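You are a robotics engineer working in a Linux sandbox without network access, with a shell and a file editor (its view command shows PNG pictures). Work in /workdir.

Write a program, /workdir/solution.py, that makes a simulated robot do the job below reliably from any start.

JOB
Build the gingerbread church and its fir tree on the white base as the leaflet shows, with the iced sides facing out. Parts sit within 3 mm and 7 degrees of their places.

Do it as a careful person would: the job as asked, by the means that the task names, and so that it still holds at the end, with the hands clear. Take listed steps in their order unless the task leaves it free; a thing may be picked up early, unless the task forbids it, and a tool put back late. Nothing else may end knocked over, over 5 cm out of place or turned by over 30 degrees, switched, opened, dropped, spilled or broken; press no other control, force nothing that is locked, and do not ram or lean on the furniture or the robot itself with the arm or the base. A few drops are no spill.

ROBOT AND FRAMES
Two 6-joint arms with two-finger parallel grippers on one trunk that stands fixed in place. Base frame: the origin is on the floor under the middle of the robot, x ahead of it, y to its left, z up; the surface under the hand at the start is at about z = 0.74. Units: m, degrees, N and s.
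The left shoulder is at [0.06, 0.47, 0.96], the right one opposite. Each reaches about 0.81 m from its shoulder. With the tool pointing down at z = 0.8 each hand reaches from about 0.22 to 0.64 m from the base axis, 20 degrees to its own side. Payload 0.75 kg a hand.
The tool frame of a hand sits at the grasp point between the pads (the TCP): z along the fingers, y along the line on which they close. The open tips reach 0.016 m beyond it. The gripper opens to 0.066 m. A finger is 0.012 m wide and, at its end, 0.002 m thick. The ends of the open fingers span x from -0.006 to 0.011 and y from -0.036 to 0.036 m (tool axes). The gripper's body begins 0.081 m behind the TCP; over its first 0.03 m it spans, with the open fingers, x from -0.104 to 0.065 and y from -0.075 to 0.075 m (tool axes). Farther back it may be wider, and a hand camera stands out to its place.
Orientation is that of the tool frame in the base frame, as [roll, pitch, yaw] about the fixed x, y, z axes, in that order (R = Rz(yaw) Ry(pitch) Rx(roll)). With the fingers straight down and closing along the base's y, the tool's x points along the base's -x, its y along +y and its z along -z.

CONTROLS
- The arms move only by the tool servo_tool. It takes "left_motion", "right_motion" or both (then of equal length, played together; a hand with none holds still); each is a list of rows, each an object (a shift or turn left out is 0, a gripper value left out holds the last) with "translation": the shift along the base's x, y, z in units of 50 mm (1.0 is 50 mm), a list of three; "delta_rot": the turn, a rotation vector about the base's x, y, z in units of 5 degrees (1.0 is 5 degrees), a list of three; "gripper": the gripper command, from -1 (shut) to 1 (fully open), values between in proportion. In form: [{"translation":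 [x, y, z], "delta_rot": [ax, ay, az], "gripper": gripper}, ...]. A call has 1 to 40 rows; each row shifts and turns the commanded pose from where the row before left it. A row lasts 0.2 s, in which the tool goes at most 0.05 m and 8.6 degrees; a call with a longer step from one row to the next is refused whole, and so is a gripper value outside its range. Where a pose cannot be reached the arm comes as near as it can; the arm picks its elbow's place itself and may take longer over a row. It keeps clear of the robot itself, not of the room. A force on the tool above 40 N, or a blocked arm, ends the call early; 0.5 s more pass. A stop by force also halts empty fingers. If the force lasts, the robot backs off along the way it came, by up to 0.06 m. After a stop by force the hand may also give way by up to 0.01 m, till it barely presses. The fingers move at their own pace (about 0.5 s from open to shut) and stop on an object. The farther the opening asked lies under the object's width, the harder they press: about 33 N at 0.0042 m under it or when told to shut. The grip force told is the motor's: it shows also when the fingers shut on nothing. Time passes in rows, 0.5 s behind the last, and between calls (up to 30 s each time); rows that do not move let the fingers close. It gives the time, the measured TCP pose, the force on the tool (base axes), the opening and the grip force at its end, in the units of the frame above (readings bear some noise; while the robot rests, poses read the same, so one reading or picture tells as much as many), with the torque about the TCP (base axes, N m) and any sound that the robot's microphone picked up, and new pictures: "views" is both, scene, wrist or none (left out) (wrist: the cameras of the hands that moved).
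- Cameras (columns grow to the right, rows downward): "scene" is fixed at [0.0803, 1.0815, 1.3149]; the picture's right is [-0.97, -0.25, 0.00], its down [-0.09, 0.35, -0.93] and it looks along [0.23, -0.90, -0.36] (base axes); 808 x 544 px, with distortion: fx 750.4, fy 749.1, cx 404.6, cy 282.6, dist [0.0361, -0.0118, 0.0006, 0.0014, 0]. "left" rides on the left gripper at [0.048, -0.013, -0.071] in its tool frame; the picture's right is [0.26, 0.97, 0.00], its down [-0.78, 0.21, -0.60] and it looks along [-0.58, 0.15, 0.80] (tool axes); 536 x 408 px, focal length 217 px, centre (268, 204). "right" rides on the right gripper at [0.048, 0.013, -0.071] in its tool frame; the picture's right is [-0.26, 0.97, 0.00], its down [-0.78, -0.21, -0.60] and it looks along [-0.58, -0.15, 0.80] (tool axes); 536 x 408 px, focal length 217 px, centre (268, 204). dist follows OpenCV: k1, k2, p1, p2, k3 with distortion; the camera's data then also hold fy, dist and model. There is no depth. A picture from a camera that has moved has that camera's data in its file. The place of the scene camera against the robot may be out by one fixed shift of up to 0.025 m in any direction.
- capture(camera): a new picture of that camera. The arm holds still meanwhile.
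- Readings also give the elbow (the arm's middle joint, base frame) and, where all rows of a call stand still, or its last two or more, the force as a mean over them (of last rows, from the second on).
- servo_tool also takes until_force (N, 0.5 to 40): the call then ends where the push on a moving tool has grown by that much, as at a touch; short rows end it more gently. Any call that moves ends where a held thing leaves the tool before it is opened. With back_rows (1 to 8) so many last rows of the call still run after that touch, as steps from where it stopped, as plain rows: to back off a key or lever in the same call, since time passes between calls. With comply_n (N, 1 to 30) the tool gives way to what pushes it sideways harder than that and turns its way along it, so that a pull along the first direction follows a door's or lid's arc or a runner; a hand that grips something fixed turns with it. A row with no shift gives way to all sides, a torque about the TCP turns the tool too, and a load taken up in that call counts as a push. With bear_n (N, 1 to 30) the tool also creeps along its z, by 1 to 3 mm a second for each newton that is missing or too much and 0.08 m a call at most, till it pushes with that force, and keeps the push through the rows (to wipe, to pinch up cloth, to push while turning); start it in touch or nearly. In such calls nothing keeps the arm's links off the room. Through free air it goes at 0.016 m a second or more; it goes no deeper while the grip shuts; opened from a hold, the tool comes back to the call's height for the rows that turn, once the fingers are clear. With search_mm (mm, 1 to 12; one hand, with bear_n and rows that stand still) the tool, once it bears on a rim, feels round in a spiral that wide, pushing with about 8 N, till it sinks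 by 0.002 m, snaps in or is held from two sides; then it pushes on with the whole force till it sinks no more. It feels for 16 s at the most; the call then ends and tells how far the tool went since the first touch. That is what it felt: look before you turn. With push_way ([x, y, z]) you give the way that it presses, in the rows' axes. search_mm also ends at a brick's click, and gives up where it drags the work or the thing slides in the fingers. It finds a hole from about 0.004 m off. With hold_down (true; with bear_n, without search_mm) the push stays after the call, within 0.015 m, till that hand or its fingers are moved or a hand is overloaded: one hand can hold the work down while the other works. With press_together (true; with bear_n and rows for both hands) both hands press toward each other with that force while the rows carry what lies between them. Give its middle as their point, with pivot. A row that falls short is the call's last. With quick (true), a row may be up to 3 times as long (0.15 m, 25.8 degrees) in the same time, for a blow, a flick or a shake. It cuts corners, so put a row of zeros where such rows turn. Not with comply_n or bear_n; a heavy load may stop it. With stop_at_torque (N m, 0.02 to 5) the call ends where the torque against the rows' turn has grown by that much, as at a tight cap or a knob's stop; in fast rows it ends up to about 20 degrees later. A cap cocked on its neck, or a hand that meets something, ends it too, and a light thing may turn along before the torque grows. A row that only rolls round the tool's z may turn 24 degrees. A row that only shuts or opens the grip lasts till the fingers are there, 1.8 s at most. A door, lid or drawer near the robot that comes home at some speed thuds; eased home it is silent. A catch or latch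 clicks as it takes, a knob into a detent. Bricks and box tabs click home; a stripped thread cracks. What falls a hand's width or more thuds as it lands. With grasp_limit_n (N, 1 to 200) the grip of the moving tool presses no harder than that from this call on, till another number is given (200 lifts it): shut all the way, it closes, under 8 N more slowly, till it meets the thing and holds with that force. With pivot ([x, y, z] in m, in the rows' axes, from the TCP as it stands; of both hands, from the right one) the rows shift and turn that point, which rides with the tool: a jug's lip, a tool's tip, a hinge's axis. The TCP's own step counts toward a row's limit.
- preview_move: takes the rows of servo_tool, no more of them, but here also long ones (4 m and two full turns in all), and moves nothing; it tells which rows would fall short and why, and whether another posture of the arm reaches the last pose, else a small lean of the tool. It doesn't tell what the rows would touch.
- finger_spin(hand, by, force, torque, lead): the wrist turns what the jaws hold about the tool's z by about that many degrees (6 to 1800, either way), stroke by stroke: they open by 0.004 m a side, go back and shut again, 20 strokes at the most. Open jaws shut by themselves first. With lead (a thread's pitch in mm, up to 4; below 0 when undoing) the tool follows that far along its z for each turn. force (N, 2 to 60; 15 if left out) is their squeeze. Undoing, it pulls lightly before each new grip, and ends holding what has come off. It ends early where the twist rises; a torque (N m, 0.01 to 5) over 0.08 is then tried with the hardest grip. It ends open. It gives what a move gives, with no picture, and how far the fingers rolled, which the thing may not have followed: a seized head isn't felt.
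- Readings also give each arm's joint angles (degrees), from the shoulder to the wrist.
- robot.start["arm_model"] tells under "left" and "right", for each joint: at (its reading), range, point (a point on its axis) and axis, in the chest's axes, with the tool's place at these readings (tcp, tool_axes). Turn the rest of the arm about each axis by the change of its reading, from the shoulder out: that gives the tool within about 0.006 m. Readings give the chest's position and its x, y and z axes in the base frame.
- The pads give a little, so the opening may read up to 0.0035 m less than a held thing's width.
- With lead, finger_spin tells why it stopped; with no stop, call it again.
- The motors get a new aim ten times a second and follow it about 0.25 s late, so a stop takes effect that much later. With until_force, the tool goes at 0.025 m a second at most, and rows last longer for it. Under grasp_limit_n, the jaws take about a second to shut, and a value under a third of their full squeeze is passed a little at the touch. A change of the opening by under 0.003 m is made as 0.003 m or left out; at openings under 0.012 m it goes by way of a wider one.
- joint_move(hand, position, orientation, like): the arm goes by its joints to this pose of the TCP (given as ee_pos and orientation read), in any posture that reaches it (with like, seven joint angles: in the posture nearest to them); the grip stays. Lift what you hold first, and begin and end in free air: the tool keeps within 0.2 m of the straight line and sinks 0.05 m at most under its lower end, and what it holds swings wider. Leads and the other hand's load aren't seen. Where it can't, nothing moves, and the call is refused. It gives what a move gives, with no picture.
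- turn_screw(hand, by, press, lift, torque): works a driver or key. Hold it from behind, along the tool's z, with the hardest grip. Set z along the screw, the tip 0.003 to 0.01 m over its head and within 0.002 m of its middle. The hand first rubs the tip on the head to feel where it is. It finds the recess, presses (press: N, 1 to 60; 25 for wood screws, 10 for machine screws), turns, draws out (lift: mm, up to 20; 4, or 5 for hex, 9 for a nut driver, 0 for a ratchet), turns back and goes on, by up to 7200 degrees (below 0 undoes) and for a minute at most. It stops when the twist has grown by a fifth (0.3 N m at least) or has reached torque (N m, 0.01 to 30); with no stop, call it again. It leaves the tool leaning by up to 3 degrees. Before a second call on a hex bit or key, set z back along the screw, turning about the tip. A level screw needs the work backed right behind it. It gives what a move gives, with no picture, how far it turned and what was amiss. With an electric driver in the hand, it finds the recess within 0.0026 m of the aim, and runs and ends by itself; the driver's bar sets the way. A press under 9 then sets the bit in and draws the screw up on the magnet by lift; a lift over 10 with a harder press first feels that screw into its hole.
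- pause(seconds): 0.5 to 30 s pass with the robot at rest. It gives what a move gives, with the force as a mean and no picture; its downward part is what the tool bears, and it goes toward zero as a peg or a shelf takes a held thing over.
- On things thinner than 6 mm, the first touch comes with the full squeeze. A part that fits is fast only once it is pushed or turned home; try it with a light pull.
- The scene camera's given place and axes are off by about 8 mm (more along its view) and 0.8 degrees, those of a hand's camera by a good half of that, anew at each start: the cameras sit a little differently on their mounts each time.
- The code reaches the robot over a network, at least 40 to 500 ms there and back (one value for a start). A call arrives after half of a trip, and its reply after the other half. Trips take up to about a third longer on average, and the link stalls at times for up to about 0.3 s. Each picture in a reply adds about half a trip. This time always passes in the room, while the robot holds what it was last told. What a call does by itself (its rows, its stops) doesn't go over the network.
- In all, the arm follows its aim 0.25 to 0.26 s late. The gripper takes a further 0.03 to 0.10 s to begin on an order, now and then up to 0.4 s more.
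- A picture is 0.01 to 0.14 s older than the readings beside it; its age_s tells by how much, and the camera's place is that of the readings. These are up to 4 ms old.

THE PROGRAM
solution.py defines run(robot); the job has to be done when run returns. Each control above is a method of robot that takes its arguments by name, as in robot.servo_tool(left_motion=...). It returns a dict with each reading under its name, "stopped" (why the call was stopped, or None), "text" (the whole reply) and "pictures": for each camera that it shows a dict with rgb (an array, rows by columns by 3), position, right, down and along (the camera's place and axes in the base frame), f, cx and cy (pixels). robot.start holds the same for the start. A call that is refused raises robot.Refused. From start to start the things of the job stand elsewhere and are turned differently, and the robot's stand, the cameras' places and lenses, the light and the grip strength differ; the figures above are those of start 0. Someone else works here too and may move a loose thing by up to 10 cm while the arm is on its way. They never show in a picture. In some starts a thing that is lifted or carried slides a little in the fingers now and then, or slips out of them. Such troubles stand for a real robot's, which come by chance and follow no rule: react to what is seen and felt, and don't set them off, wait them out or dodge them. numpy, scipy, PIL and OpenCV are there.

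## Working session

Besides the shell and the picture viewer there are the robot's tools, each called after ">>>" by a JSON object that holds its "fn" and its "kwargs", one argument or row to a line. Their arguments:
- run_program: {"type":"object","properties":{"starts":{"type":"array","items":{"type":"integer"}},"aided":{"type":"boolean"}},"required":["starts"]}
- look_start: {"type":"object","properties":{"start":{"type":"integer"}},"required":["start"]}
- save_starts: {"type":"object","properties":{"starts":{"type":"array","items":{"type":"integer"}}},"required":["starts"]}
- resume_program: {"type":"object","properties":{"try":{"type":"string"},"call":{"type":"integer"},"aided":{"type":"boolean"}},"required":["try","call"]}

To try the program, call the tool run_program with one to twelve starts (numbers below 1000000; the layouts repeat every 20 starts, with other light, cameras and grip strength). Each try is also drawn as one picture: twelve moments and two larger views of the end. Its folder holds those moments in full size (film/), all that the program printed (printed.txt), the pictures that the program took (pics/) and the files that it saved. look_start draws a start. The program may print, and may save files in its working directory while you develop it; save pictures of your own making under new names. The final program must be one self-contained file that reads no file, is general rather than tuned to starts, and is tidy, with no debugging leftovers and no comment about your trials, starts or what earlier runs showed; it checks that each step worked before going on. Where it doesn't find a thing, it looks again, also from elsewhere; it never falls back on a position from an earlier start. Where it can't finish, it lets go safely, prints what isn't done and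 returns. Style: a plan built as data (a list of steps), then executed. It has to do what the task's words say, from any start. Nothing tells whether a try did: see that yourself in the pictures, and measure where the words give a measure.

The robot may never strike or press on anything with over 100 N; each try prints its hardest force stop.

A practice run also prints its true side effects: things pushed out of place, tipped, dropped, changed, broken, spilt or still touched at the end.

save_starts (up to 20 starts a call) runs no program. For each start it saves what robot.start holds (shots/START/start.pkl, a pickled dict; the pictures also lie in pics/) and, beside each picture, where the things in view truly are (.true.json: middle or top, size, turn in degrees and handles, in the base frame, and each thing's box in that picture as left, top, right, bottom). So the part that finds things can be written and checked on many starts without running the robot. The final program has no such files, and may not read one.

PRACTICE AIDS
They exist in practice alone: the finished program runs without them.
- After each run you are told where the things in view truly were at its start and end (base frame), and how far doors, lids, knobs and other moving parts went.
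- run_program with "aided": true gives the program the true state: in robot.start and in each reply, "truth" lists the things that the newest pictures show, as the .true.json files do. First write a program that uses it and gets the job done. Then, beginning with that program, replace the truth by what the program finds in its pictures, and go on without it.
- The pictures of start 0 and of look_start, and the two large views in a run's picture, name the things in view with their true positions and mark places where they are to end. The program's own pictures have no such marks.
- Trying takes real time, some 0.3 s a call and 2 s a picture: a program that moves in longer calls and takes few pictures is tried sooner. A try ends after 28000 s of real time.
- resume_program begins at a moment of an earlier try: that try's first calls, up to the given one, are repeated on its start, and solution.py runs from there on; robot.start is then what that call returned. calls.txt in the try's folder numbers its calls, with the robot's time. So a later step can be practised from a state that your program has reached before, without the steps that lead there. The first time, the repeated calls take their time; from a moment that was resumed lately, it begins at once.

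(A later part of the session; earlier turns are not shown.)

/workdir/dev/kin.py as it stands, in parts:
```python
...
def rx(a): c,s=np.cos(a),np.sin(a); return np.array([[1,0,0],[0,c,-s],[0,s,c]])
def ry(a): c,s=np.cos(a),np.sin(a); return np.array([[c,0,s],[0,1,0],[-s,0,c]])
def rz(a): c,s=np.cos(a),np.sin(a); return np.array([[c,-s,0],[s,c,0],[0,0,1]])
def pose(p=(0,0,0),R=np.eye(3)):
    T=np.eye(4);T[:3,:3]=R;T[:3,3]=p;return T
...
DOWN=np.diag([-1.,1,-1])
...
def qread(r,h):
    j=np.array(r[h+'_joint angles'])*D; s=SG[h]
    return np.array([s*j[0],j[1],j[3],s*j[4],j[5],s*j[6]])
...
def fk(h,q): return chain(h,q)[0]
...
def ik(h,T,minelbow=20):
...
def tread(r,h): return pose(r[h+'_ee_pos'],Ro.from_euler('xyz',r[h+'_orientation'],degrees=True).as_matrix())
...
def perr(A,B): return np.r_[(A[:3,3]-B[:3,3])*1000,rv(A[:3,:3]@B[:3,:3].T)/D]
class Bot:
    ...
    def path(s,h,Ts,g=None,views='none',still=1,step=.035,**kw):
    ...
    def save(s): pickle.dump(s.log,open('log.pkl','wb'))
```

View /tmp/m.png

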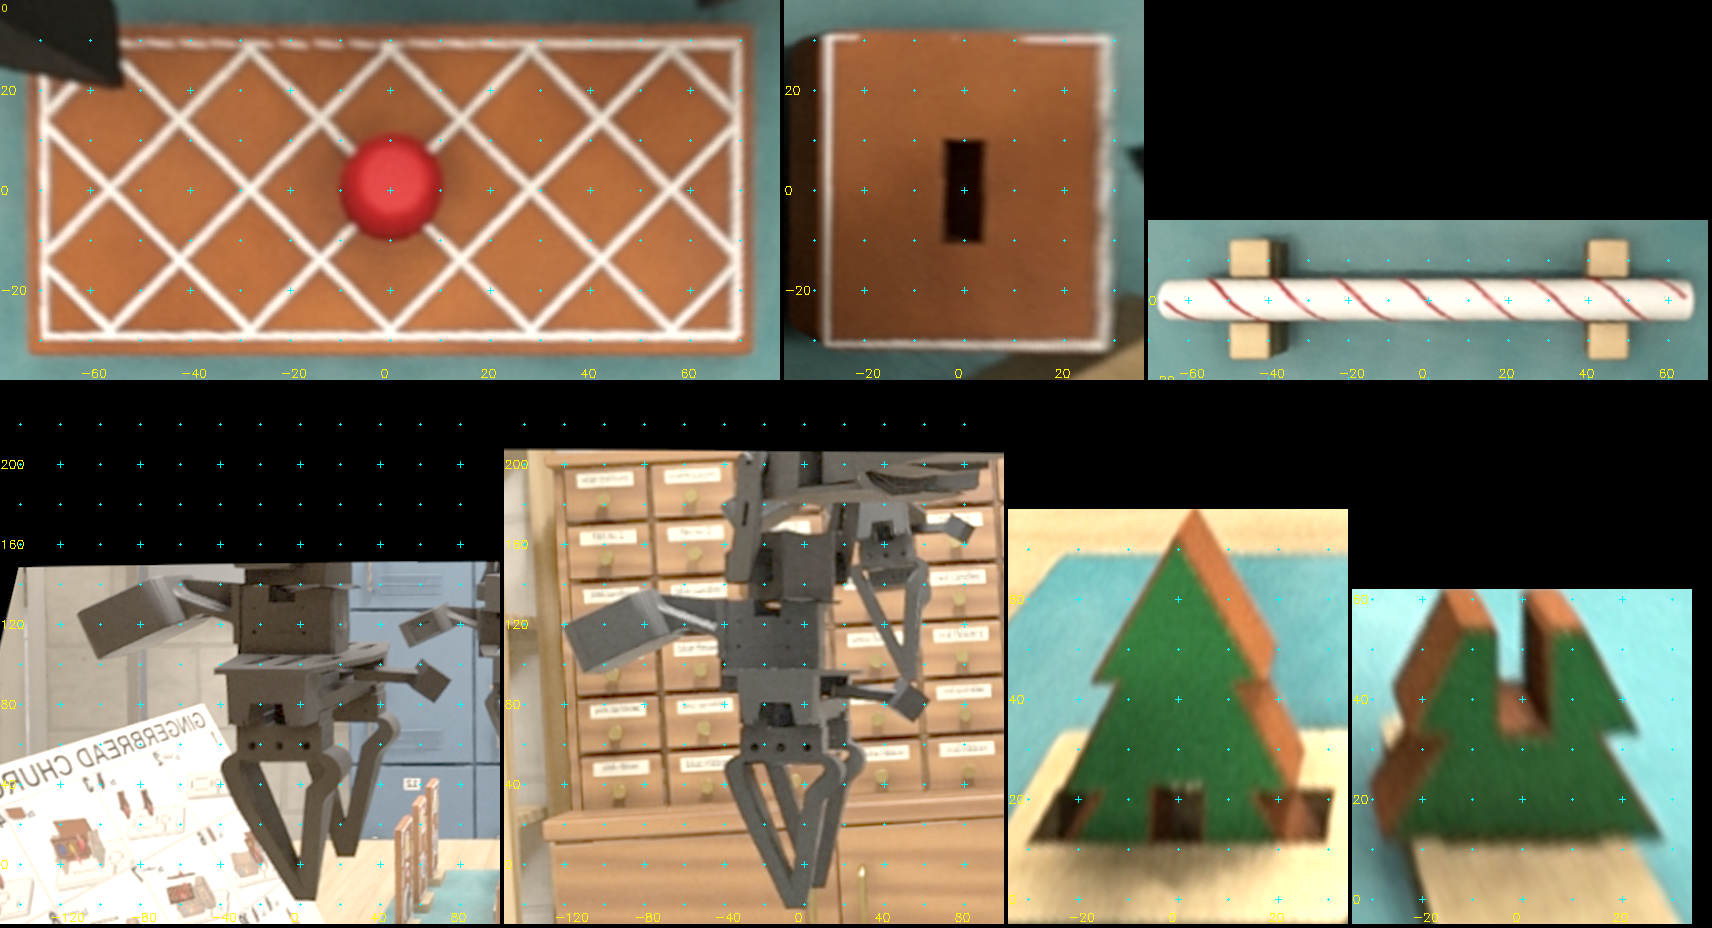

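```bash
cd /workdir; cat > solution.py <<'EOF'
import sys; sys.path.insert(0,'/workdir/dev')
from kin import *
def run(robot):
    np.set_printoptions(precision=1,suppress=True,linewidth=220,sign=' ',floatmode='fixed')
    b=Bot(robot); h='left'; t0=time.time(); out=open('out.txt','w')
    off=np.array([t for t in robot.start['truth'] if t['name']=='gingerbread spire top'][0]['centre'])-[0.425,0.245,0.804]
    p=np.array([.47,.06,.83])+off; A=pose(p,DOWN); qa=ik(h,A)
    def go(tag,Ts,still=1,views='none',**kw):
        r=b.path(h,Ts,still=still,views=views,**kw); T=Ts[-1]; r['tag']=tag
        print(len(b.log)-1,tag,perr(tread(r,h),T),(qread(r,h)-ik(h,T))/D,np.array(r[h+'_wrist_force']),r['time'],file=out)
        return r
    sh=lambda d,R=np.eye(3):pose(p+np.array(d)/1000,R@DOWN)
    go('a',[sh([0,0,100]),A],g=-1)
    print(robot.preview_move(left_motion=[{'translation':[0,0,.1]}])['text'],file=out)
    print(robot.preview_move(left_motion=[{'translation':[6,0,0]}])['text'],file=out)
    for k in range(3): go('updown',[sh([0,0,30]),A])
    for k in range(4):
        go('far',[sh([-113.37,77.77,91.13])],step=.011); go('back',[sh([0,0,30]),A])
    for k in range(4):
        go('rot',[sh([-50,50,100],rz(.9)@rx(.5))]); go('back',[sh([0,0,30]),A])
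    for j,st,n in [(0,.05,10),(1,.2,10),(2,.12,9),(3,.2,8),(4,.1,8),(5,.2,6)]:
        e=np.eye(6)[j]*D
        go('pre%d'%j,[fk(h,qa-4*e),A],views='wrist')
        for k in [1,2,3]+list(range(2,-n,-1)): go('j%d'%j,[fk(h,qa+k*st*e)],still=0,views='wrist')
    go('a',[sh([0,0,-10])])
    for z in range(-30,-85,-6): go('press',[sh([0,0,z])],views='wrist')
    for y in range(1,5): go('side',[sh([3*y,3*y,z])],views='wrist')
    go('a',[sh([0,0,0])])
    r=go('until',[sh([0,0,-80])],until_force=8); print(r['text'],file=out)
    go('after',[b.cmd[h]]); go('a',[sh([0,0,30]),A])
    for g in [-1,-.77,-.4,0,.4,.75,1]: go('g',[sh([0,0,20],ry(.3))],g=g,views='wrist',still=3)
    b.save()
EOF
```

```text
(no output)
```

>>> {"fn": "run_program", "kwargs": {
  "starts": [4,11],
  "aided": true
}}

```text
start 4: the program ran to its end; ended at 173 s after 135 calls; force stops 6, the hardest at 43 N; side effects: none; picture: runs/006_start4/film.png
truly, at the start (base frame, m): gingerbread gable wall middle [0.53, -0.17, 0.802], turned -90.0 degrees; gingerbread gable wall middle [0.53, -0.315, 0.802], turned -90.0 degrees; gingerbread long wall middle [0.44, -0.185, 0.785], turned -90.0 degrees; gingerbread long wall middle [0.44, -0.325, 0.785], turned -90.0 degrees; gingerbread narrow tower wall middle [0.53, 0.44, 0.813], turned -90.0 degrees; gingerbread narrow tower wall middle [0.53, 0.355, 0.813], turned -90.0 degrees; gingerbread wide tower wall middle [0.53, 0.265, 0.813], turned -90.0 degrees; gingerbread wide tower wall middle [0.425, 0.425, 0.813], turned -90.0 degrees; gingerbread spire foot middle [0.425, 0.27, 0.779], turned -90.0 degrees; gingerbread spire top middle [0.425, 0.345, 0.804], turned -90.0 degrees; gingerbread fir tree foot middle [0.315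, 0.31, 0.777], turned -90.0 degrees; gingerbread fir tree top middle [0.315, 0.41, 0.787], turned -90.0 degrees; gingerbread roof middle [0.3, -0.05, 0.762], turned -90.0 degrees; gingerbread roof middle [0.3, 0.14, 0.762], turned -90.0 degrees; peppermint stick middle [0.295, -0.28, 0.763], turned -90.0 degrees; gingerbread tower lid middle [0.379, -0.314, 0.757], turned 62.0 degrees
truly, at the end (base frame, m): gingerbread gable wall middle [0.53, -0.17, 0.802], turned -90.0 degrees; gingerbread gable wall middle [0.53, -0.315, 0.802], turned -90.0 degrees; gingerbread long wall middle [0.44, -0.185, 0.785], turned -90.0 degrees; gingerbread long wall middle [0.44, -0.325, 0.785], turned -90.0 degrees; gingerbread narrow tower wall middle [0.53, 0.44, 0.813], turned -90.0 degrees; gingerbread narrow tower wall middle [0.53, 0.355, 0.813], turned -90.0 degrees; gingerbread wide tower wall middle [0.53, 0.265, 0.813], turned -90.0 degrees; gingerbread wide tower wall middle [0.425, 0.425, 0.813], turned -90.0 degrees; gingerbread spire foot middle [0.425, 0.27, 0.779], turned -90.0 degrees; gingerbread spire top middle [0.425, 0.345, 0.804], turned -90.0 degrees; gingerbread fir tree foot middle [0.315, 0.31, 0.777], turned -90.0 degrees; gingerbread fir tree top middle [0.315, 0.41, 0.787], turned -90.0 degrees; gingerbread roof middle [0.3, -0.05, 0.762], turned -90.0 degrees; gingerbread roof middle [0.3, 0.14, 0.762], turned -90.0 degrees; peppermint stick middle [0.295, -0.28, 0.763], turned -90.0 degrees; gingerbread tower lid middle [0.379, -0.314, 0.757], turned 62.0 degrees
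opped in row 3 (left hand): the force on the tool passed its limit at 40 N (the readings are from after the stop); the commanded pose is now the measured one
ODD ['stops so far: 3, the hardest at 42 N', 'stopped in row 3 (left hand): the force on the tool passed its limit at 42 N (the readings are from after the stop); the commanded pose is now the measured one'] stopped in row 3 (left hand): the force on the tool passed its limit at 42 N (the readings are from after the stop); the commanded pose is now the measured one
ODD ['stops so far: 4, the hardest at 42 N', 'stopped in row 3 (left hand): the force on the tool passed its limit at 42 N (the readings are from after the stop); the commanded pose is now the measured one'] stopped in row 3 (left hand): the force on the tool passed its limit at 42 N (the readings are from after the stop); the commanded pose is now the measured one
ODD ['stops so far: 5, the hardest at 43 N', 'stopped in row 3 (left hand): the force on the tool passed its limit at 43 N (the readings are from after the stop); the commanded pose is now the measured one'] stopped in row 3 (left hand): the force on the tool passed its limit at 43 N (the readings are from after the stop); the commanded pose is now the measured one
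ODD ['stops so far: 6, the hardest at 43 N', 'stopped in row 3 (left hand): the force on the tool passed its limit at 40 N (the readings are from after the stop); the commanded pose is now the measured one'] stopped in row 3 (left hand): the force on the tool passed its limit at 40 N (the readings are from after the stop); the commanded pose is now the measured one
ODD ['stops so far: 6, the hardest at 43 N'] None
ODD ['stops so far: 6, the hardest at 43 N', "stopped in row 2 (left hand): the force on the tool changed by as much as was asked; the commanded pose now lies on the row's line, as far along as the tool got"] stopped in row 2 (left hand): the force on the tool changed by as much as was asked; the commanded pose now lies on the row's line, as far along as the tool got
ODD ['stops so far: 6, the hardest at 43 N'] None
ODD ['stops so far: 6, the hardest at 43 N'] None
ODD ['stops so far: 6, the hardest at 43 N'] None
ODD ['stops so far: 6, the hardest at 43 N'] None
ODD ['stops so far: 6, the hardest at 43 N'] None
ODD ['stops so far: 6, the hardest at 43 N'] None
ODD ['stops so far: 6, the hardest at 43 N'] None
ODD ['stops so far: 6, the hardest at 43 N'] None
ODD ['stops so far: 6, the hardest at 43 N'] None

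start 11: the program ran to its end; ended at 199 s after 135 calls; force stops 7, the hardest at 46 N; side effects: none; picture: runs/006_start11/film.png
truly, at the start (base frame, m): gingerbread gable wall middle [0.53, -0.17, 0.802], turned -90.0 degrees; gingerbread gable wall middle [0.53, -0.315, 0.802], turned -90.0 degrees; gingerbread long wall middle [0.44, -0.185, 0.785], turned -90.0 degrees; gingerbread long wall middle [0.44, -0.325, 0.785], turned -90.0 degrees; gingerbread narrow tower wall middle [0.53, 0.44, 0.813], turned -90.0 degrees; gingerbread narrow tower wall middle [0.53, 0.355, 0.813], turned -90.0 degrees; gingerbread wide tower wall middle [0.53, 0.265, 0.813], turned -90.0 degrees; gingerbread wide tower wall middle [0.425, 0.425, 0.813], turned -90.0 degrees; gingerbread spire foot middle [0.425, 0.27, 0.779], turned -90.0 degrees; gingerbread spire top middle [0.425, 0.345, 0.804], turned -90.0 degrees; gingerbread fir tree foot middle [0.315, 0.31, 0.777], turned -90.0 degrees; gingerbread fir tree top middle [0.315, 0.41, 0.787], turned -90.0 degrees; gingerbread roof middle [0.3, -0.05, 0.762], turned -90.0 degrees; gingerbread roof middle [0.3, 0.14, 0.762], turned -90.0 degrees; peppermint stick middle [0.295, -0.28, 0.763], turned -90.0 degrees; gingerbread tower lid middle [0.383, -0.272, 0.757], turned -24.0 degrees
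truly, at the end (base frame, m): gingerbread gable wall middle [0.53, -0.17, 0.802], turned -90.0 degrees; gingerbread gable wall middle [0.53, -0.315, 0.802], turned -90.0 degrees; gingerbread long wall middle [0.44, -0.185, 0.785], turned -90.0 degrees; gingerbread long wall middle [0.44, -0.325, 0.785], turned -90.0 degrees; gingerbread narrow tower wall middle [0.53, 0.44, 0.813], turned -90.0 degrees; gingerbread narrow tower wall middle [0.53, 0.355, 0.813], turned -90.0 degrees; gingerbread wide tower wall middle [0.53, 0.265, 0.813], turned -90.0 degrees; gingerbread wide tower wall middle [0.425, 0.425, 0.813], turned -90.0 degrees; gingerbread spire foot middle [0.425, 0.27, 0.779], turned -90.0 degrees; gingerbread spire top middle [0.425, 0.345, 0.804], turned -90.0 degrees; gingerbread fir tree foot middle [0.315, 0.31, 0.777], turned -90.0 degrees; gingerbread fir tree top middle [0.315, 0.41, 0.787], turned -90.0 degrees; gingerbread roof middle [0.3, -0.05, 0.762], turned -90.0 degrees; gingerbread roof middle [0.3, 0.14, 0.762], turned -90.0 degrees; peppermint stick middle [0.295, -0.28, 0.763], turned -90.0 degrees; gingerbread tower lid middle [0.383, -0.272, 0.757], turned -24.0 degrees
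opped in row 3 (left hand): the force on the tool passed its limit at 40 N (the readings are from after the stop); the commanded pose is now the measured one
ODD ['stops so far: 4, the hardest at 40 N', 'stopped in row 3 (left hand): the force on the tool passed its limit at 40 N (the readings are from after the stop); the commanded pose is now the measured one'] stopped in row 3 (left hand): the force on the tool passed its limit at 40 N (the readings are from after the stop); the commanded pose is now the measured one
ODD ['stops so far: 5, the hardest at 40 N', 'stopped in row 3 (left hand): the force on the tool passed its limit at 40 N (the readings are from after the stop); the commanded pose is now the measured one'] stopped in row 3 (left hand): the force on the tool passed its limit at 40 N (the readings are from after the stop); the commanded pose is now the measured one
ODD ['stops so far: 6, the hardest at 46 N', 'stopped in row 3 (left hand): the force on the tool passed its limit at 46 N (the readings are from after the stop); the commanded pose is now the measured one'] stopped in row 3 (left hand): the force on the tool passed its limit at 46 N (the readings are from after the stop); the commanded pose is now the measured one
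ODD ['stops so far: 7, the hardest at 46 N', 'stopped in row 3 (left hand): the force on the tool passed its limit at 40 N (the readings are from after the stop); the commanded pose is now the measured one'] stopped in row 3 (left hand): the force on the tool passed its limit at 40 N (the readings are from after the stop); the commanded pose is now the measured one
ODD ['stops so far: 7, the hardest at 46 N'] None
ODD ['stops so far: 7, the hardest at 46 N', "stopped in row 2 (left hand): the force on the tool changed by as much as was asked; the commanded pose now lies on the row's line, as far along as the tool got"] stopped in row 2 (left hand): the force on the tool changed by as much as was asked; the commanded pose now lies on the row's line, as far along as the tool got
ODD ['stops so far: 7, the hardest at 46 N'] None
ODD ['stops so far: 7, the hardest at 46 N'] None
ODD ['stops so far: 7, the hardest at 46 N'] None
ODD ['stops so far: 7, the hardest at 46 N'] None
ODD ['stops so far: 7, the hardest at 46 N'] None
ODD ['stops so far: 7, the hardest at 46 N'] None
ODD ['stops so far: 7, the hardest at 46 N'] None
ODD ['stops so far: 7, the hardest at 46 N'] None
ODD ['stops so far: 7, the hardest at 46 N'] None
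```

```bash
cd /workdir; grep -v -E "^[0-9]+ (j[0-9]|pre[0-9]|g) |right|chest" runs/006_start4/out.txt
```

```text
1 a [-0.9 -0.7  4.3 -0.2 -0.3 -0.0] [-0.1 -0.6  0.2 -0.0  0.0 -0.1] [-0.2 -0.2  3.1] 2.2
every row is in reach
left hand would fall short: row 1 (row 1: joint 2 at its end (1 is at the shoulder); short by 0.192 m and 0.0 degrees; no clear posture reaches the last pose from here)
2 updown [-0.4 -1.0  4.5 -0.2 -0.3 -0.0] [-0.1 -0.5  0.0 -0.0  0.1 -0.1] [ 1.1 -1.4  3.8] 3.7
3 updown [-1.3 -0.4  2.4 -0.3 -0.3 -0.0] [-0.1 -0.6  0.5 -0.1 -0.4 -0.0] [ 2.4 -2.4  2.4] 5.0
4 updown [-1.6  0.1  2.5 -0.3 -0.3 -0.0] [-0.1 -0.7  0.7 -0.1 -0.5  0.1] [ 2.1 -0.7  2.8] 6.2
5 far [ 1.4 -0.2 -1.6  0.1  0.2 -0.0] [ 0.2  0.5 -0.4 -0.1  0.1  0.3] [ 7.1 -5.3 -2.9] 10.1
6 back [-3.8  0.9  2.7 -0.1  0.0 -0.0] [-0.1 -0.9  1.1 -0.1 -0.3 -0.0] [-5.7  3.9  1.2] 12.3
7 far [ 0.2  0.7 -1.4  0.1  0.2 -0.0] [ 0.2  0.3 -0.1 -0.1  0.1  0.3] [ 7.6 -5.2 -2.8] 16.2
8 back [-4.0  0.3  2.9 -0.2 -0.1 -0.0] [-0.2 -0.9  1.1 -0.1 -0.4 -0.1] [-4.3  1.9  2.0] 18.4
9 far [-0.6  0.3 -0.5  0.1  0.2 -0.0] [ 0.1  0.2 -0.1 -0.1  0.2  0.2] [ 8.2 -4.8 -2.2] 22.3
10 back [-4.4  0.4  2.7 -0.2 -0.1 -0.0] [-0.2 -1.0  1.2 -0.2 -0.5 -0.1] [-3.6  2.2  1.3] 24.5
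11 far [-2.2  0.6 -0.7  0.1  0.3 -0.0] [-0.0 -0.1  0.2 -0.2  0.1  0.1] [ 6.8 -6.0 -3.1] 28.4
12 back [-5.1  1.2  3.7 -0.1  0.1  0.0] [-0.2 -1.2  1.4 -0.2 -0.3 -0.0] [-6.0  4.5  2.2] 30.6
13 rot [-4.3  0.0  3.7  0.4 -0.5 -0.6] [-0.6 -1.0  1.3  0.5 -0.3 -0.1] [-9.8  7.4 -1.3] 33.3
14 back [-2.4  0.3  4.8 -0.5 -0.3  0.3] [-0.1 -1.1  1.0 -0.2 -0.5 -0.2] [ 1.4 -0.1  2.6] 36.2
15 rot [-4.4 -0.6  2.9  0.5 -0.1 -1.0] [-0.7 -0.6  0.8  0.6  0.1  0.2] [-10.7   8.0  -1.1] 38.9
16 back [-2.0  1.5  5.8 -0.2 -0.3  0.5] [-0.0 -1.1  0.8 -0.0 -0.2 -0.5] [ 0.9 -1.1  3.0] 41.8
17 rot [-3.8 -0.2  1.4  0.4 -0.4 -0.9] [-0.6 -0.7  1.1  0.6 -0.3  0.2] [-7.3  5.4 -1.8] 44.4
18 back [-1.4  1.1  4.2 -0.2 -0.4  0.2] [-0.0 -0.9  0.8 -0.0 -0.4 -0.2] [ 2.0 -0.6  2.8] 47.2
19 rot [-3.7 -1.5  2.0  0.5 -0.3 -0.7] [-0.7 -0.5  0.6  0.5 -0.1 -0.1] [-9.1  6.4 -1.4] 49.9
20 back [-2.2  1.9  4.1 -0.3 -0.4  0.2] [-0.0 -1.2  1.3 -0.0 -0.7 -0.1] [ 0.8 -0.2  3.7] 52.7
108 a [-3.7 -0.5  4.8 -0.3 -0.2  0.3] [-0.2 -1.1  1.1 -0.2 -0.2 -0.4] [ 0.5 -0.4  2.7] 136.9
109 press [-4.2 -0.4  4.8 -0.4 -0.2  0.2] [-0.2 -1.2  1.4 -0.2 -0.5 -0.3] [ 1.3  0.2  2.2] 138.0
110 press [-4.1 -0.1  4.9 -0.3 -0.2  0.2] [-0.2 -1.2  1.3 -0.2 -0.4 -0.3] [ 1.2 -0.8  2.8] 139.1
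111 press [-4.2 -0.3  4.8 -0.3 -0.2  0.2] [-0.2 -1.2  1.3 -0.2 -0.5 -0.3] [ 0.1 -1.1  3.6] 140.2
112 press [-4.2 -0.2  5.0 -0.3 -0.2  0.2] [-0.2 -1.2  1.4 -0.2 -0.5 -0.3] [ 1.0 -1.0  2.8] 141.4
113 press [-4.2  0.1  7.2 -0.4 -0.2  0.3] [-0.2 -1.6  1.4 -0.2 -0.3 -0.3] [-0.9  1.1 10.2] 142.5
114 press [-3.9  0.0 13.1 -0.4 -0.3  0.3] [-0.2 -2.2  1.4 -0.2  0.3 -0.3] [-4.8  3.2 18.3] 143.6
115 press [-3.6 -0.2 19.2 -0.5 -0.4  0.3] [-0.2 -2.8  1.3 -0.2  0.8 -0.3] [-10.0   6.8  26.0] 144.7
116 press [-2.5 -1.0 24.9 -0.7 -0.7  0.3] [-0.2 -3.4  1.3 -0.2  1.1 -0.3] [-15.5  13.1  33.3] 145.8
117 press [-0.8 -3.1 31.7 -1.1 -1.0  0.2] [-0.2 -4.0  1.1 -0.4  1.5 -0.1] [ 1.1 -1.2  1.1] 146.9
118 press [ 3.5 -6.3 37.7 -1.4 -1.7 -0.0] [-0.3 -4.2  0.1 -0.1  2.0 -0.1] [-3.7  3.2  1.0] 148.3
119 side [  1.7 -10.0  37.6  -1.6  -1.7  -0.1] [-0.7 -4.2  0.0 -0.3  1.8 -0.4] [-1.0  0.3  4.9] 149.7
120 side [ -1.1 -13.0  37.6  -1.5  -1.7  -0.1] [-1.1 -4.2  0.1 -0.3  1.9 -0.7] [-3.5  3.1  2.0] 151.0
121 side [ -3.3 -16.4  37.8  -1.8  -1.6  -0.5] [-1.5 -4.2  0.2 -0.6  1.6 -0.6] [-2.1  2.4  2.7] 152.4
122 side [ -3.1 -20.6  37.6  -2.1  -2.0  -1.0] [-1.8 -4.0 -0.2 -0.7  1.4 -0.4] [ 9.1 -6.7  1.8] 153.8
123 a [ -3.7   3.3 -12.2   0.8   1.1   0.3] [ 0.1  1.1  0.4 -0.0 -0.2 -0.2] [ 1.8 -1.0 -5.4] 155.1
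124 until [ 3.9 -3.0 33.8 -0.9 -1.1  0.1] [-0.0 -3.6 -0.2 -0.1  2.5  0.1] [-3.3  2.9  0.1] 158.4
time: 158.4
left_ee_pos: [0.4739, 0.157, 0.7838]
left_orientation: [-179.1, 1.1, -179.9]
left_wrist_force: [-3.3, 2.9, 0.1]
left_ft_torque: [-0.12, -0.13, 0.02]
left_grip_width: 0.0
left_grip_force: 0.0
left_joint angles: [37.1, 44.6, 0.0, 75.0, 0.1, 59.0, 37.0]
left_elbow: [0.262, 0.317, 1.132]
left joints allow a turn about the tool's z of: [210.0, -130.0]
stops so far: 6, the hardest at 43 N
stopped in row 2 (left hand): the force on the tool changed by as much as was asked; the commanded pose now lies on the row's line, as far along as the tool got
125 after [ 0.0  0.0  0.0  0.0  0.0  0.0] [-0.0  0.1 -0.2 -0.0  0.0  0.1] [-3.6  2.1 -0.1] 159.4
126 a [ 2.4 -2.0  6.3 -0.6 -0.7 -0.0] [-0.0 -0.5 -0.4 -0.1 -0.1  0.1] [ 1.9 -1.4  2.7] 161.0
```

```bash
cd /workdir && ls -la . src dev runs && cat src/a_geom.py src/c_render.py src/d_match.py
```

```text
.:
total 36
drwxr-xr-x  8 agent agent 4096 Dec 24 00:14 .
drwxr-xr-x 22 root  root  4096 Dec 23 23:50 ..
drwxr-xr-x  3 agent agent 4096 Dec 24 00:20 dev
drwxr-xr-x  2 agent agent 4096 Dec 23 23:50 pics
drwxr-xr-x  9 agent agent 4096 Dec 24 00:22 runs
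drwxr-xr-x 22 agent agent 4096 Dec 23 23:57 shots
-rw-r--r--  1 agent agent 1905 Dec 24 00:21 solution.py
drwxr-xr-x  2 agent agent 4096 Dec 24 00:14 src
drwxr-xr-x  3 agent agent 4096 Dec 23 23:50 start0

dev:
total 74588
drwxr-xr-x 3 agent agent     4096 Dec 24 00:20 .
drwxr-xr-x 8 agent agent     4096 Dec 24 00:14 ..
-rw-r--r-- 1 agent agent     3721 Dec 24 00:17 P.json
-rw-r--r-- 1 agent agent 23638947 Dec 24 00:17 V.pkl
-rw-r--r-- 1 agent agent 52657416 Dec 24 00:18 W.pkl
drwxr-xr-x 2 agent agent     4096 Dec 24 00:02 __pycache__
-rw-r--r-- 1 agent agent     1491 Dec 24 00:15 armfit.py
-rw-r--r-- 1 agent agent     2660 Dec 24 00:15 ba.py
-rw-r--r-- 1 agent agent     3548 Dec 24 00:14 boot.py
-rw-r--r-- 1 agent agent     4153 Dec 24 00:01 kin.py
-rw-r--r-- 1 agent agent      846 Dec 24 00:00 mont.py
-rw-r--r-- 1 agent agent     8071 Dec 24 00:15 pmodel.py
-rw-r--r-- 1 agent agent      754 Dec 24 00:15 r1.py
-rw-r--r-- 1 agent agent      829 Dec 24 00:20 r2.py
-rw-r--r-- 1 agent agent     1481 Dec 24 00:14 rect.py
-rw-r--r-- 1 agent agent      386 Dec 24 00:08 show.py
-rw-r--r-- 1 agent agent     2431 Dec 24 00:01 survey.py
-rw-r--r-- 1 agent agent     1210 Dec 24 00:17 t1.py
-rw-r--r-- 1 agent agent     1046 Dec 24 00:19 t2.py

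runs:
total 36
drwxr-xr-x 9 agent agent 4096 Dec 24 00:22 .
drwxr-xr-x 8 agent agent 4096 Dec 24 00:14 ..
drwxr-xr-x 3 agent agent 4096 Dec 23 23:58 002_start3
drwxr-xr-x 4 agent agent 4096 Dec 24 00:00 003_start0
drwxr-xr-x 4 agent agent 4096 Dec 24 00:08 004_start4
drwxr-xr-x 4 agent agent 4096 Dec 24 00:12 005_start1
drwxr-xr-x 4 agent agent 4096 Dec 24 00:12 005_start4
drwxr-xr-x 4 agent agent 4096 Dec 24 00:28 006_start11
drwxr-xr-x 4 agent agent 4096 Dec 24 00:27 006_start4

src:
total 28
drwxr-xr-x 2 agent agent 4096 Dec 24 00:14 .
drwxr-xr-x 8 agent agent 4096 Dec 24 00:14 ..
-rw-r--r-- 1 agent agent 1919 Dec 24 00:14 a_geom.py
-rw-r--r-- 1 agent agent 5539 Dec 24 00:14 c_render.py
-rw-r--r-- 1 agent agent 5048 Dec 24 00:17 d_match.py
import cv2
import numpy as np
from scipy.spatial.transform import Rotation

cv2.setNumThreads(1)

# ---------------------------------------------------------------- geometry
# Lengths are in millimetres and angles in radians; a pose is a 4 x 4 matrix.

DEG = np.pi / 180
UP = np.array([0.0, 0.0, 1.0])


def rx(a):
    c, s = np.cos(a), np.sin(a)
    return np.array([[1, 0, 0], [0, c, -s], [0, s, c]])


def ry(a):
    c, s = np.cos(a), np.sin(a)
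    return np.array([[c, 0, s], [0, 1, 0], [-s, 0, c]])


def rz(a):
    c, s = np.cos(a), np.sin(a)
    return np.array([[c, -s, 0], [s, c, 0], [0, 0, 1]])


def rot(vector):
    return cv2.Rodrigues(np.asarray(vector, float))[0]


def rotvec(matrix):
    return Rotation.from_matrix(matrix).as_rotvec()


def pose(position=(0, 0, 0), rotation=np.eye(3)):
    out = np.eye(4)
    out[:3, :3], out[:3, 3] = rotation, position
    return out


def inv(frame):
    return pose(-frame[:3, :3].T @ frame[:3, 3], frame[:3, :3].T)


def apply(frame, points):
    return np.asarray(points, float) @ frame[:3, :3].T + frame[:3, 3]


def shifted(frame, by):
    return pose(frame[:3, 3] + by, frame[:3, :3])


def twist(step):
    """The pose made of a shift and a rotation vector."""
    return pose(step[:3], rot(step[3:]))


def untwist(frame):
    return np.r_[frame[:3, 3], rotvec(frame[:3, :3])]


def gap(a, b):
    """Shift and turn that lead from pose b to pose a, in the outer axes."""
    return np.r_[a[:3, 3] - b[:3, 3], rotvec(a[:3, :3] @ b[:3, :3].T)]


def yaw_of(frame):
    return np.arctan2(frame[1, 0], frame[0, 0])


def norm(vector):
    return float(np.linalg.norm(vector))


def orthonormal(columns):
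    u, _, v = np.linalg.svd(np.array(columns, float).T)
    return u @ v


def spread(shift, turn):
    """Six standard deviations, from millimetres and degrees."""
    return np.r_[np.broadcast_to(shift, 3), np.broadcast_to(turn, 3) * DEG].astype(float)
from a_geom import *  # DEV

# ---------------------------------------------------------------- drawing the model


class Face:
    """A flat patch of one colour; loops that run the other way round are holes."""

    def __init__(self, loops, colour, normal=None):
        self.loops = [np.array(loop, float) for loop in loops]
        first = self.loops[0]
        if normal is None:
            normal = np.cross(first, np.roll(first, -1, 0)).sum(0)
        self.normal = np.array(normal) / norm(normal)
        self.colour = colour


class Mesh:
    """Faces packed into arrays."""

    def __init__(self, faces):
        self.faces = faces
        self.tails = np.vstack([loop for f in faces for loop in f.loops])
        self.heads = np.vstack([np.roll(loop, -1, 0) for f in faces for loop in f.loops])
        self.cuts = np.cumsum([0] + [sum(map(len, f.loops)) for f in faces])
        self.normals = np.array([f.normal for f in faces])
        self.colours = np.array([f.colour for f in faces], float)


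class Lens:
    def __init__(self, f, cx, cy, width, height):
        self.f, self.centre, self.width, self.height = f, np.array([cx, cy]), width, height

    def scaled(self, k):
        cx, cy = (self.centre + 0.5) * k - 0.5
        return Lens(self.f * k, cx, cy, int(self.width * k), int(self.height * k))

    def project(self, points):
        return points[..., :2] / np.maximum(points[..., 2:], 1e-3) * self.f + self.centre

    def rays(self, pixels):
        flat = (np.asarray(pixels, float) - self.centre) / self.f
        return np.concatenate([flat, np.ones_like(flat[..., :1])], -1)


NEAR = 4.0


def clip_near(loop):
    out = []
    for a, b in zip(loop, np.roll(loop, -1, 0)):
        if a[2] >= NEAR:
            out.append(a)
        if (a[2] >= NEAR) != (b[2] >= NEAR):
            out.append(a + (b - a) * (NEAR - a[2]) / (b[2] - a[2]))
    return np.array(out).reshape(-1, 3)


def covered(tails, heads, left, top, width, height):
    """The pixel centres of a window that lie inside the given outline."""
    rows = np.arange(top, top + height)
    edge, row = np.nonzero((tails[:, 1:] <= rows) != (heads[:, 1:] <= rows))
    a, run = tails[edge], heads[edge] - tails[edge]
    x = a[:, 0] + (rows[row] - a[:, 1]) * run[:, 0] / run[:, 1]
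    winding = np.zeros((height, width + 1), np.int8)
    column = np.clip(np.ceil(x) - left, 0, width).astype(int)
    np.add.at(winding, (row, column), np.sign(run[:, 1]).astype(np.int8))
    return np.cumsum(winding, 1, dtype=np.int8)[:, :width] != 0


def render(lens, camera, bodies):
    """Draws (mesh, pose) pairs: face numbers, 1 / depth, each face's colour and its body."""
    face_at = np.zeros((lens.height, lens.width), np.int16)
    nearness = np.zeros(face_at.shape, np.float32)
    colours, owners = [np.zeros(3)], [-1]
    limit = np.array([lens.width, lens.height])
    us = ((np.arange(lens.width) - lens.centre[0]) / lens.f).astype(np.float32)
    vs = ((np.arange(lens.height) - lens.centre[1]) / lens.f).astype(np.float32)[:, None]
    for number, (mesh, place) in enumerate(bodies):
        local = inv(camera) @ place
        tails, normals = apply(local, mesh.tails), mesh.normals @ local[:3, :3].T
        starts = mesh.cuts[:-1]
        offsets = (normals * tails[starts]).sum(1)
        closest = np.minimum.reduceat(tails[:, 2], starts)
        farthest = np.maximum.reduceat(tails[:, 2], starts)
        flat_tails, flat_heads = lens.project(tails), lens.project(apply(local, mesh.heads))
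        shade = 0.55 + 0.45 * np.clip(mesh.normals @ place[2, :3], -0.4, 1)
        for i in np.nonzero((offsets < -1e-3) & (farthest > NEAR))[0]:
            if closest[i] < NEAR:
                loops = [lens.project(clip_near(apply(local, loop))) for loop in mesh.faces[i].loops]
                a, b = np.vstack(loops), np.vstack([np.roll(loop, -1, 0) for loop in loops])
            else:
                a, b = flat_tails[starts[i]:mesh.cuts[i + 1]], flat_heads[starts[i]:mesh.cuts[i + 1]]
            left, top = np.clip(np.ceil(a.min(0)), 0, limit).astype(int)
            right, bottom = np.clip(np.ceil(a.max(0)), 0, limit).astype(int)
            if right <= left or bottom <= top:
                continue
            plane = (normals[i] / offsets[i]).astype(np.float32)
            near = (plane[0] * us[left:right] + plane[2]) + plane[1] * vs[top:bottom]
            window = nearness[top:bottom, left:right]
            shown = covered(a, b, left, top, right - left, bottom - top) & (near > window)
            np.copyto(window, near, where=shown)
            np.copyto(face_at[top:bottom, left:right], len(colours), where=shown)
            colours.append(mesh.colours[i] * shade[i])
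            owners.append(number)
    return face_at, nearness, np.array(colours, np.float32), np.array(owners)


class Drawing:
    """The model as a camera would show it, with each pixel's nearest body and depth."""

    def __init__(self, lens, camera, bodies, fineness=2):
        face_at, nearness, colours, owners = render(lens.scaled(fineness), camera, bodies)
        packed = np.c_[np.clip(colours, 0, 255), np.zeros(len(colours))].astype(np.uint8)
        large = packed.view(np.uint32)[:, 0][face_at].view(np.uint8).reshape(*face_at.shape, 4)
        small = cv2.resize(large, (lens.width, lens.height), interpolation=cv2.INTER_AREA)
        self.rgb = small[..., :3].astype(np.float32)
        middle = (slice(fineness // 2, None, fineness),) * 2
        self.nearness = nearness[middle]
        self.owner = owners[face_at[middle]]
from c_render import *  # DEV

# ---------------------------------------------------------------- fitting the model to a picture

CONTRASTS = np.array([[0.3, 0.55, 0.15], [1.3, -1.1, -0.2], [-0.3, -0.5, 0.8]], np.float32)
STEP = 0.5  # pixels between the samples of a profile across an edge
HALF = 6  # samples on either side of the edge


def hue(rgb):
    """Colour without brightness."""
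    log = np.log(np.maximum(rgb, 0) + 12.0)
    return np.stack([log[..., 0] - log[..., 1], log[..., 2] - log[..., 1]], -1)


def edge_points(rgb, usable, most):
    """Pixels on the edges of a drawing, with the direction across each."""
    contrast = rgb @ CONTRASTS.T
    gx, gy = (cv2.Scharr(contrast, -1, *d, scale=1 / 32) for d in ((1, 0), (0, 1)))
    xx, yy, xy = (np.einsum("ijk,ijk->ij", a, b) for a, b in ((gx, gx), (gy, gy), (gx, gy)))
    power = xx + yy
    v, u = np.nonzero((power > 50) & usable)
    xx, yy, xy = (cv2.GaussianBlur(m, (5, 5), 1.0)[v, u] for m in (xx, yy, xy))
    angle = 0.5 * np.arctan2(2 * xy, xx - yy)
    across = np.c_[np.cos(angle), np.sin(angle)]
    du, dv = np.rint(across).astype(int).T
    keep = (power[v, u] >= power[v + dv, u + du]) & (power[v, u] > power[v - dv, u - du])
    keep = np.nonzero(keep & (np.hypot(xx - yy, 2 * xy) > 0.6 * (xx + yy)))[0]
    keep = np.random.default_rng(0).permutation(keep)[:most]
    return np.c_[u, v][keep], across[keep]


def profiles(image, pixels, across, half):
    at = pixels[:, None] + (np.arange(-half, half + 1) * STEP)[:, None] * across[:, None]
    return cv2.remap(image, at.astype(np.float32), None, cv2.INTER_CUBIC, borderMode=cv2.BORDER_REPLICATE)


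def slide(drawn, seen, reach):
    """Where along each seen profile the drawn one fits best (pixels), and how well (up to 1)."""
    window = np.exp(-0.5 * ((np.arange(2 * HALF) - HALF + 0.5) / 3.6) ** 2).astype(np.float32)
    want, have = (np.diff(p @ CONTRASTS.T, axis=1) for p in (drawn, seen))
    weighted = want * window[:, None]
    own = (weighted * want).sum((1, 2))[:, None]
    count = 2 * reach + 1
    power = (have * have).sum(2)
    cross = np.stack([np.einsum("ijk,ijk->i", weighted, have[:, k:k + 2 * HALF]) for k in range(count)], 1)
    other = np.stack([power[:, k:k + 2 * HALF] @ window for k in range(count)], 1)
    likeness = cross / np.sqrt(own * (other + 0.04 * own) + 1e-6)
    want_hue, have_hue = hue(drawn), hue(seen)
    wrong = sum(np.linalg.norm(have_hue[:, k:k + count] - want_hue[:, k, None], axis=2) for k in (2, 2 * HALF - 2))
    score = likeness - 0.6 * np.maximum(wrong - 0.3, 0)
    best = np.argmax(score - 0.12 * np.linspace(-1, 1, count) ** 2, 1)
    rows, inner = np.arange(len(best)), np.clip(best, 1, count - 2)
    before, here, after = (likeness[rows, inner + k] for k in (-1, 0, 1))
    fine = np.clip(0.5 * (after - before) / np.maximum(2 * here - before - after, 1e-3), -1, 1)
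    return (inner + fine - reach) * STEP, np.where(best == inner, score[rows, best], 0)


class Matches:
    """Edge points of the model (in their body's frame) and the line in the picture where each lies."""

    def __init__(self, rgb, hidden, lens, camera, bodies, reach, scale=1.0, fineness=2, most=4000):
        small = lens.scaled(scale)
        size = (small.width, small.height)
        rgb = cv2.resize(rgb.astype(np.float32), size, interpolation=cv2.INTER_AREA)
        hidden = cv2.resize(hidden.astype(np.float32), size, interpolation=cv2.INTER_AREA) > 0
        drawing = Drawing(small, camera, bodies, fineness)
        drawn = cv2.GaussianBlur(drawing.rgb, (5, 5), 0.65)
        if scale < 1:
            rgb = cv2.GaussianBlur(rgb, (5, 5), 0.55)
        known = ((drawing.owner >= 0) & ~hidden).astype(np.uint8)
        usable = cv2.erode(known, np.ones((5, 5), np.uint8), borderValue=0) > 0
        pixels, across = edge_points(drawn, usable, most)
        if len(pixels) < 20:
            pixels, across, usable = np.full((1, 2), 3), np.array([[1.0, 0.0]]), np.ones_like(usable)
        ratio = (rgb[usable][::7] + 2) / (drawn[usable][::7] + 2)
        rgb = rgb / (np.median(ratio / ratio[:, 1:2], 0) * np.median(ratio[:, 1]))
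        steps = int(reach / STEP)
        offset, self.score = slide(profiles(drawn, pixels, across, HALF),
                                   profiles(rgb, pixels, across, HALF + steps), steps)
        beside = np.rint(pixels[:, None] + np.array([0, -1, 1, -1.8, 1.8])[:, None] * across[:, None]).astype(int)
        near = drawing.nearness[beside[..., 1], beside[..., 0]]
        u, v = beside[np.arange(len(beside)), np.argmax(near * [1, 0.997, 0.997, 0.985, 0.985], 1)].T
        self.body = np.maximum(drawing.owner[v, u], 0)
        world = apply(camera, small.rays(pixels) / np.maximum(drawing.nearness[v, u], 1e-4)[:, None])
        back = np.array([inv(place) for _, place in bodies])[self.body]
        self.points = np.einsum("nij,nj->ni", back[:, :3, :3], world) + back[:, :3, 3]
        self.seen = (pixels + offset[:, None] * across + 0.5) / scale - 0.5
        self.across = across
        self.miss = offset / scale
```

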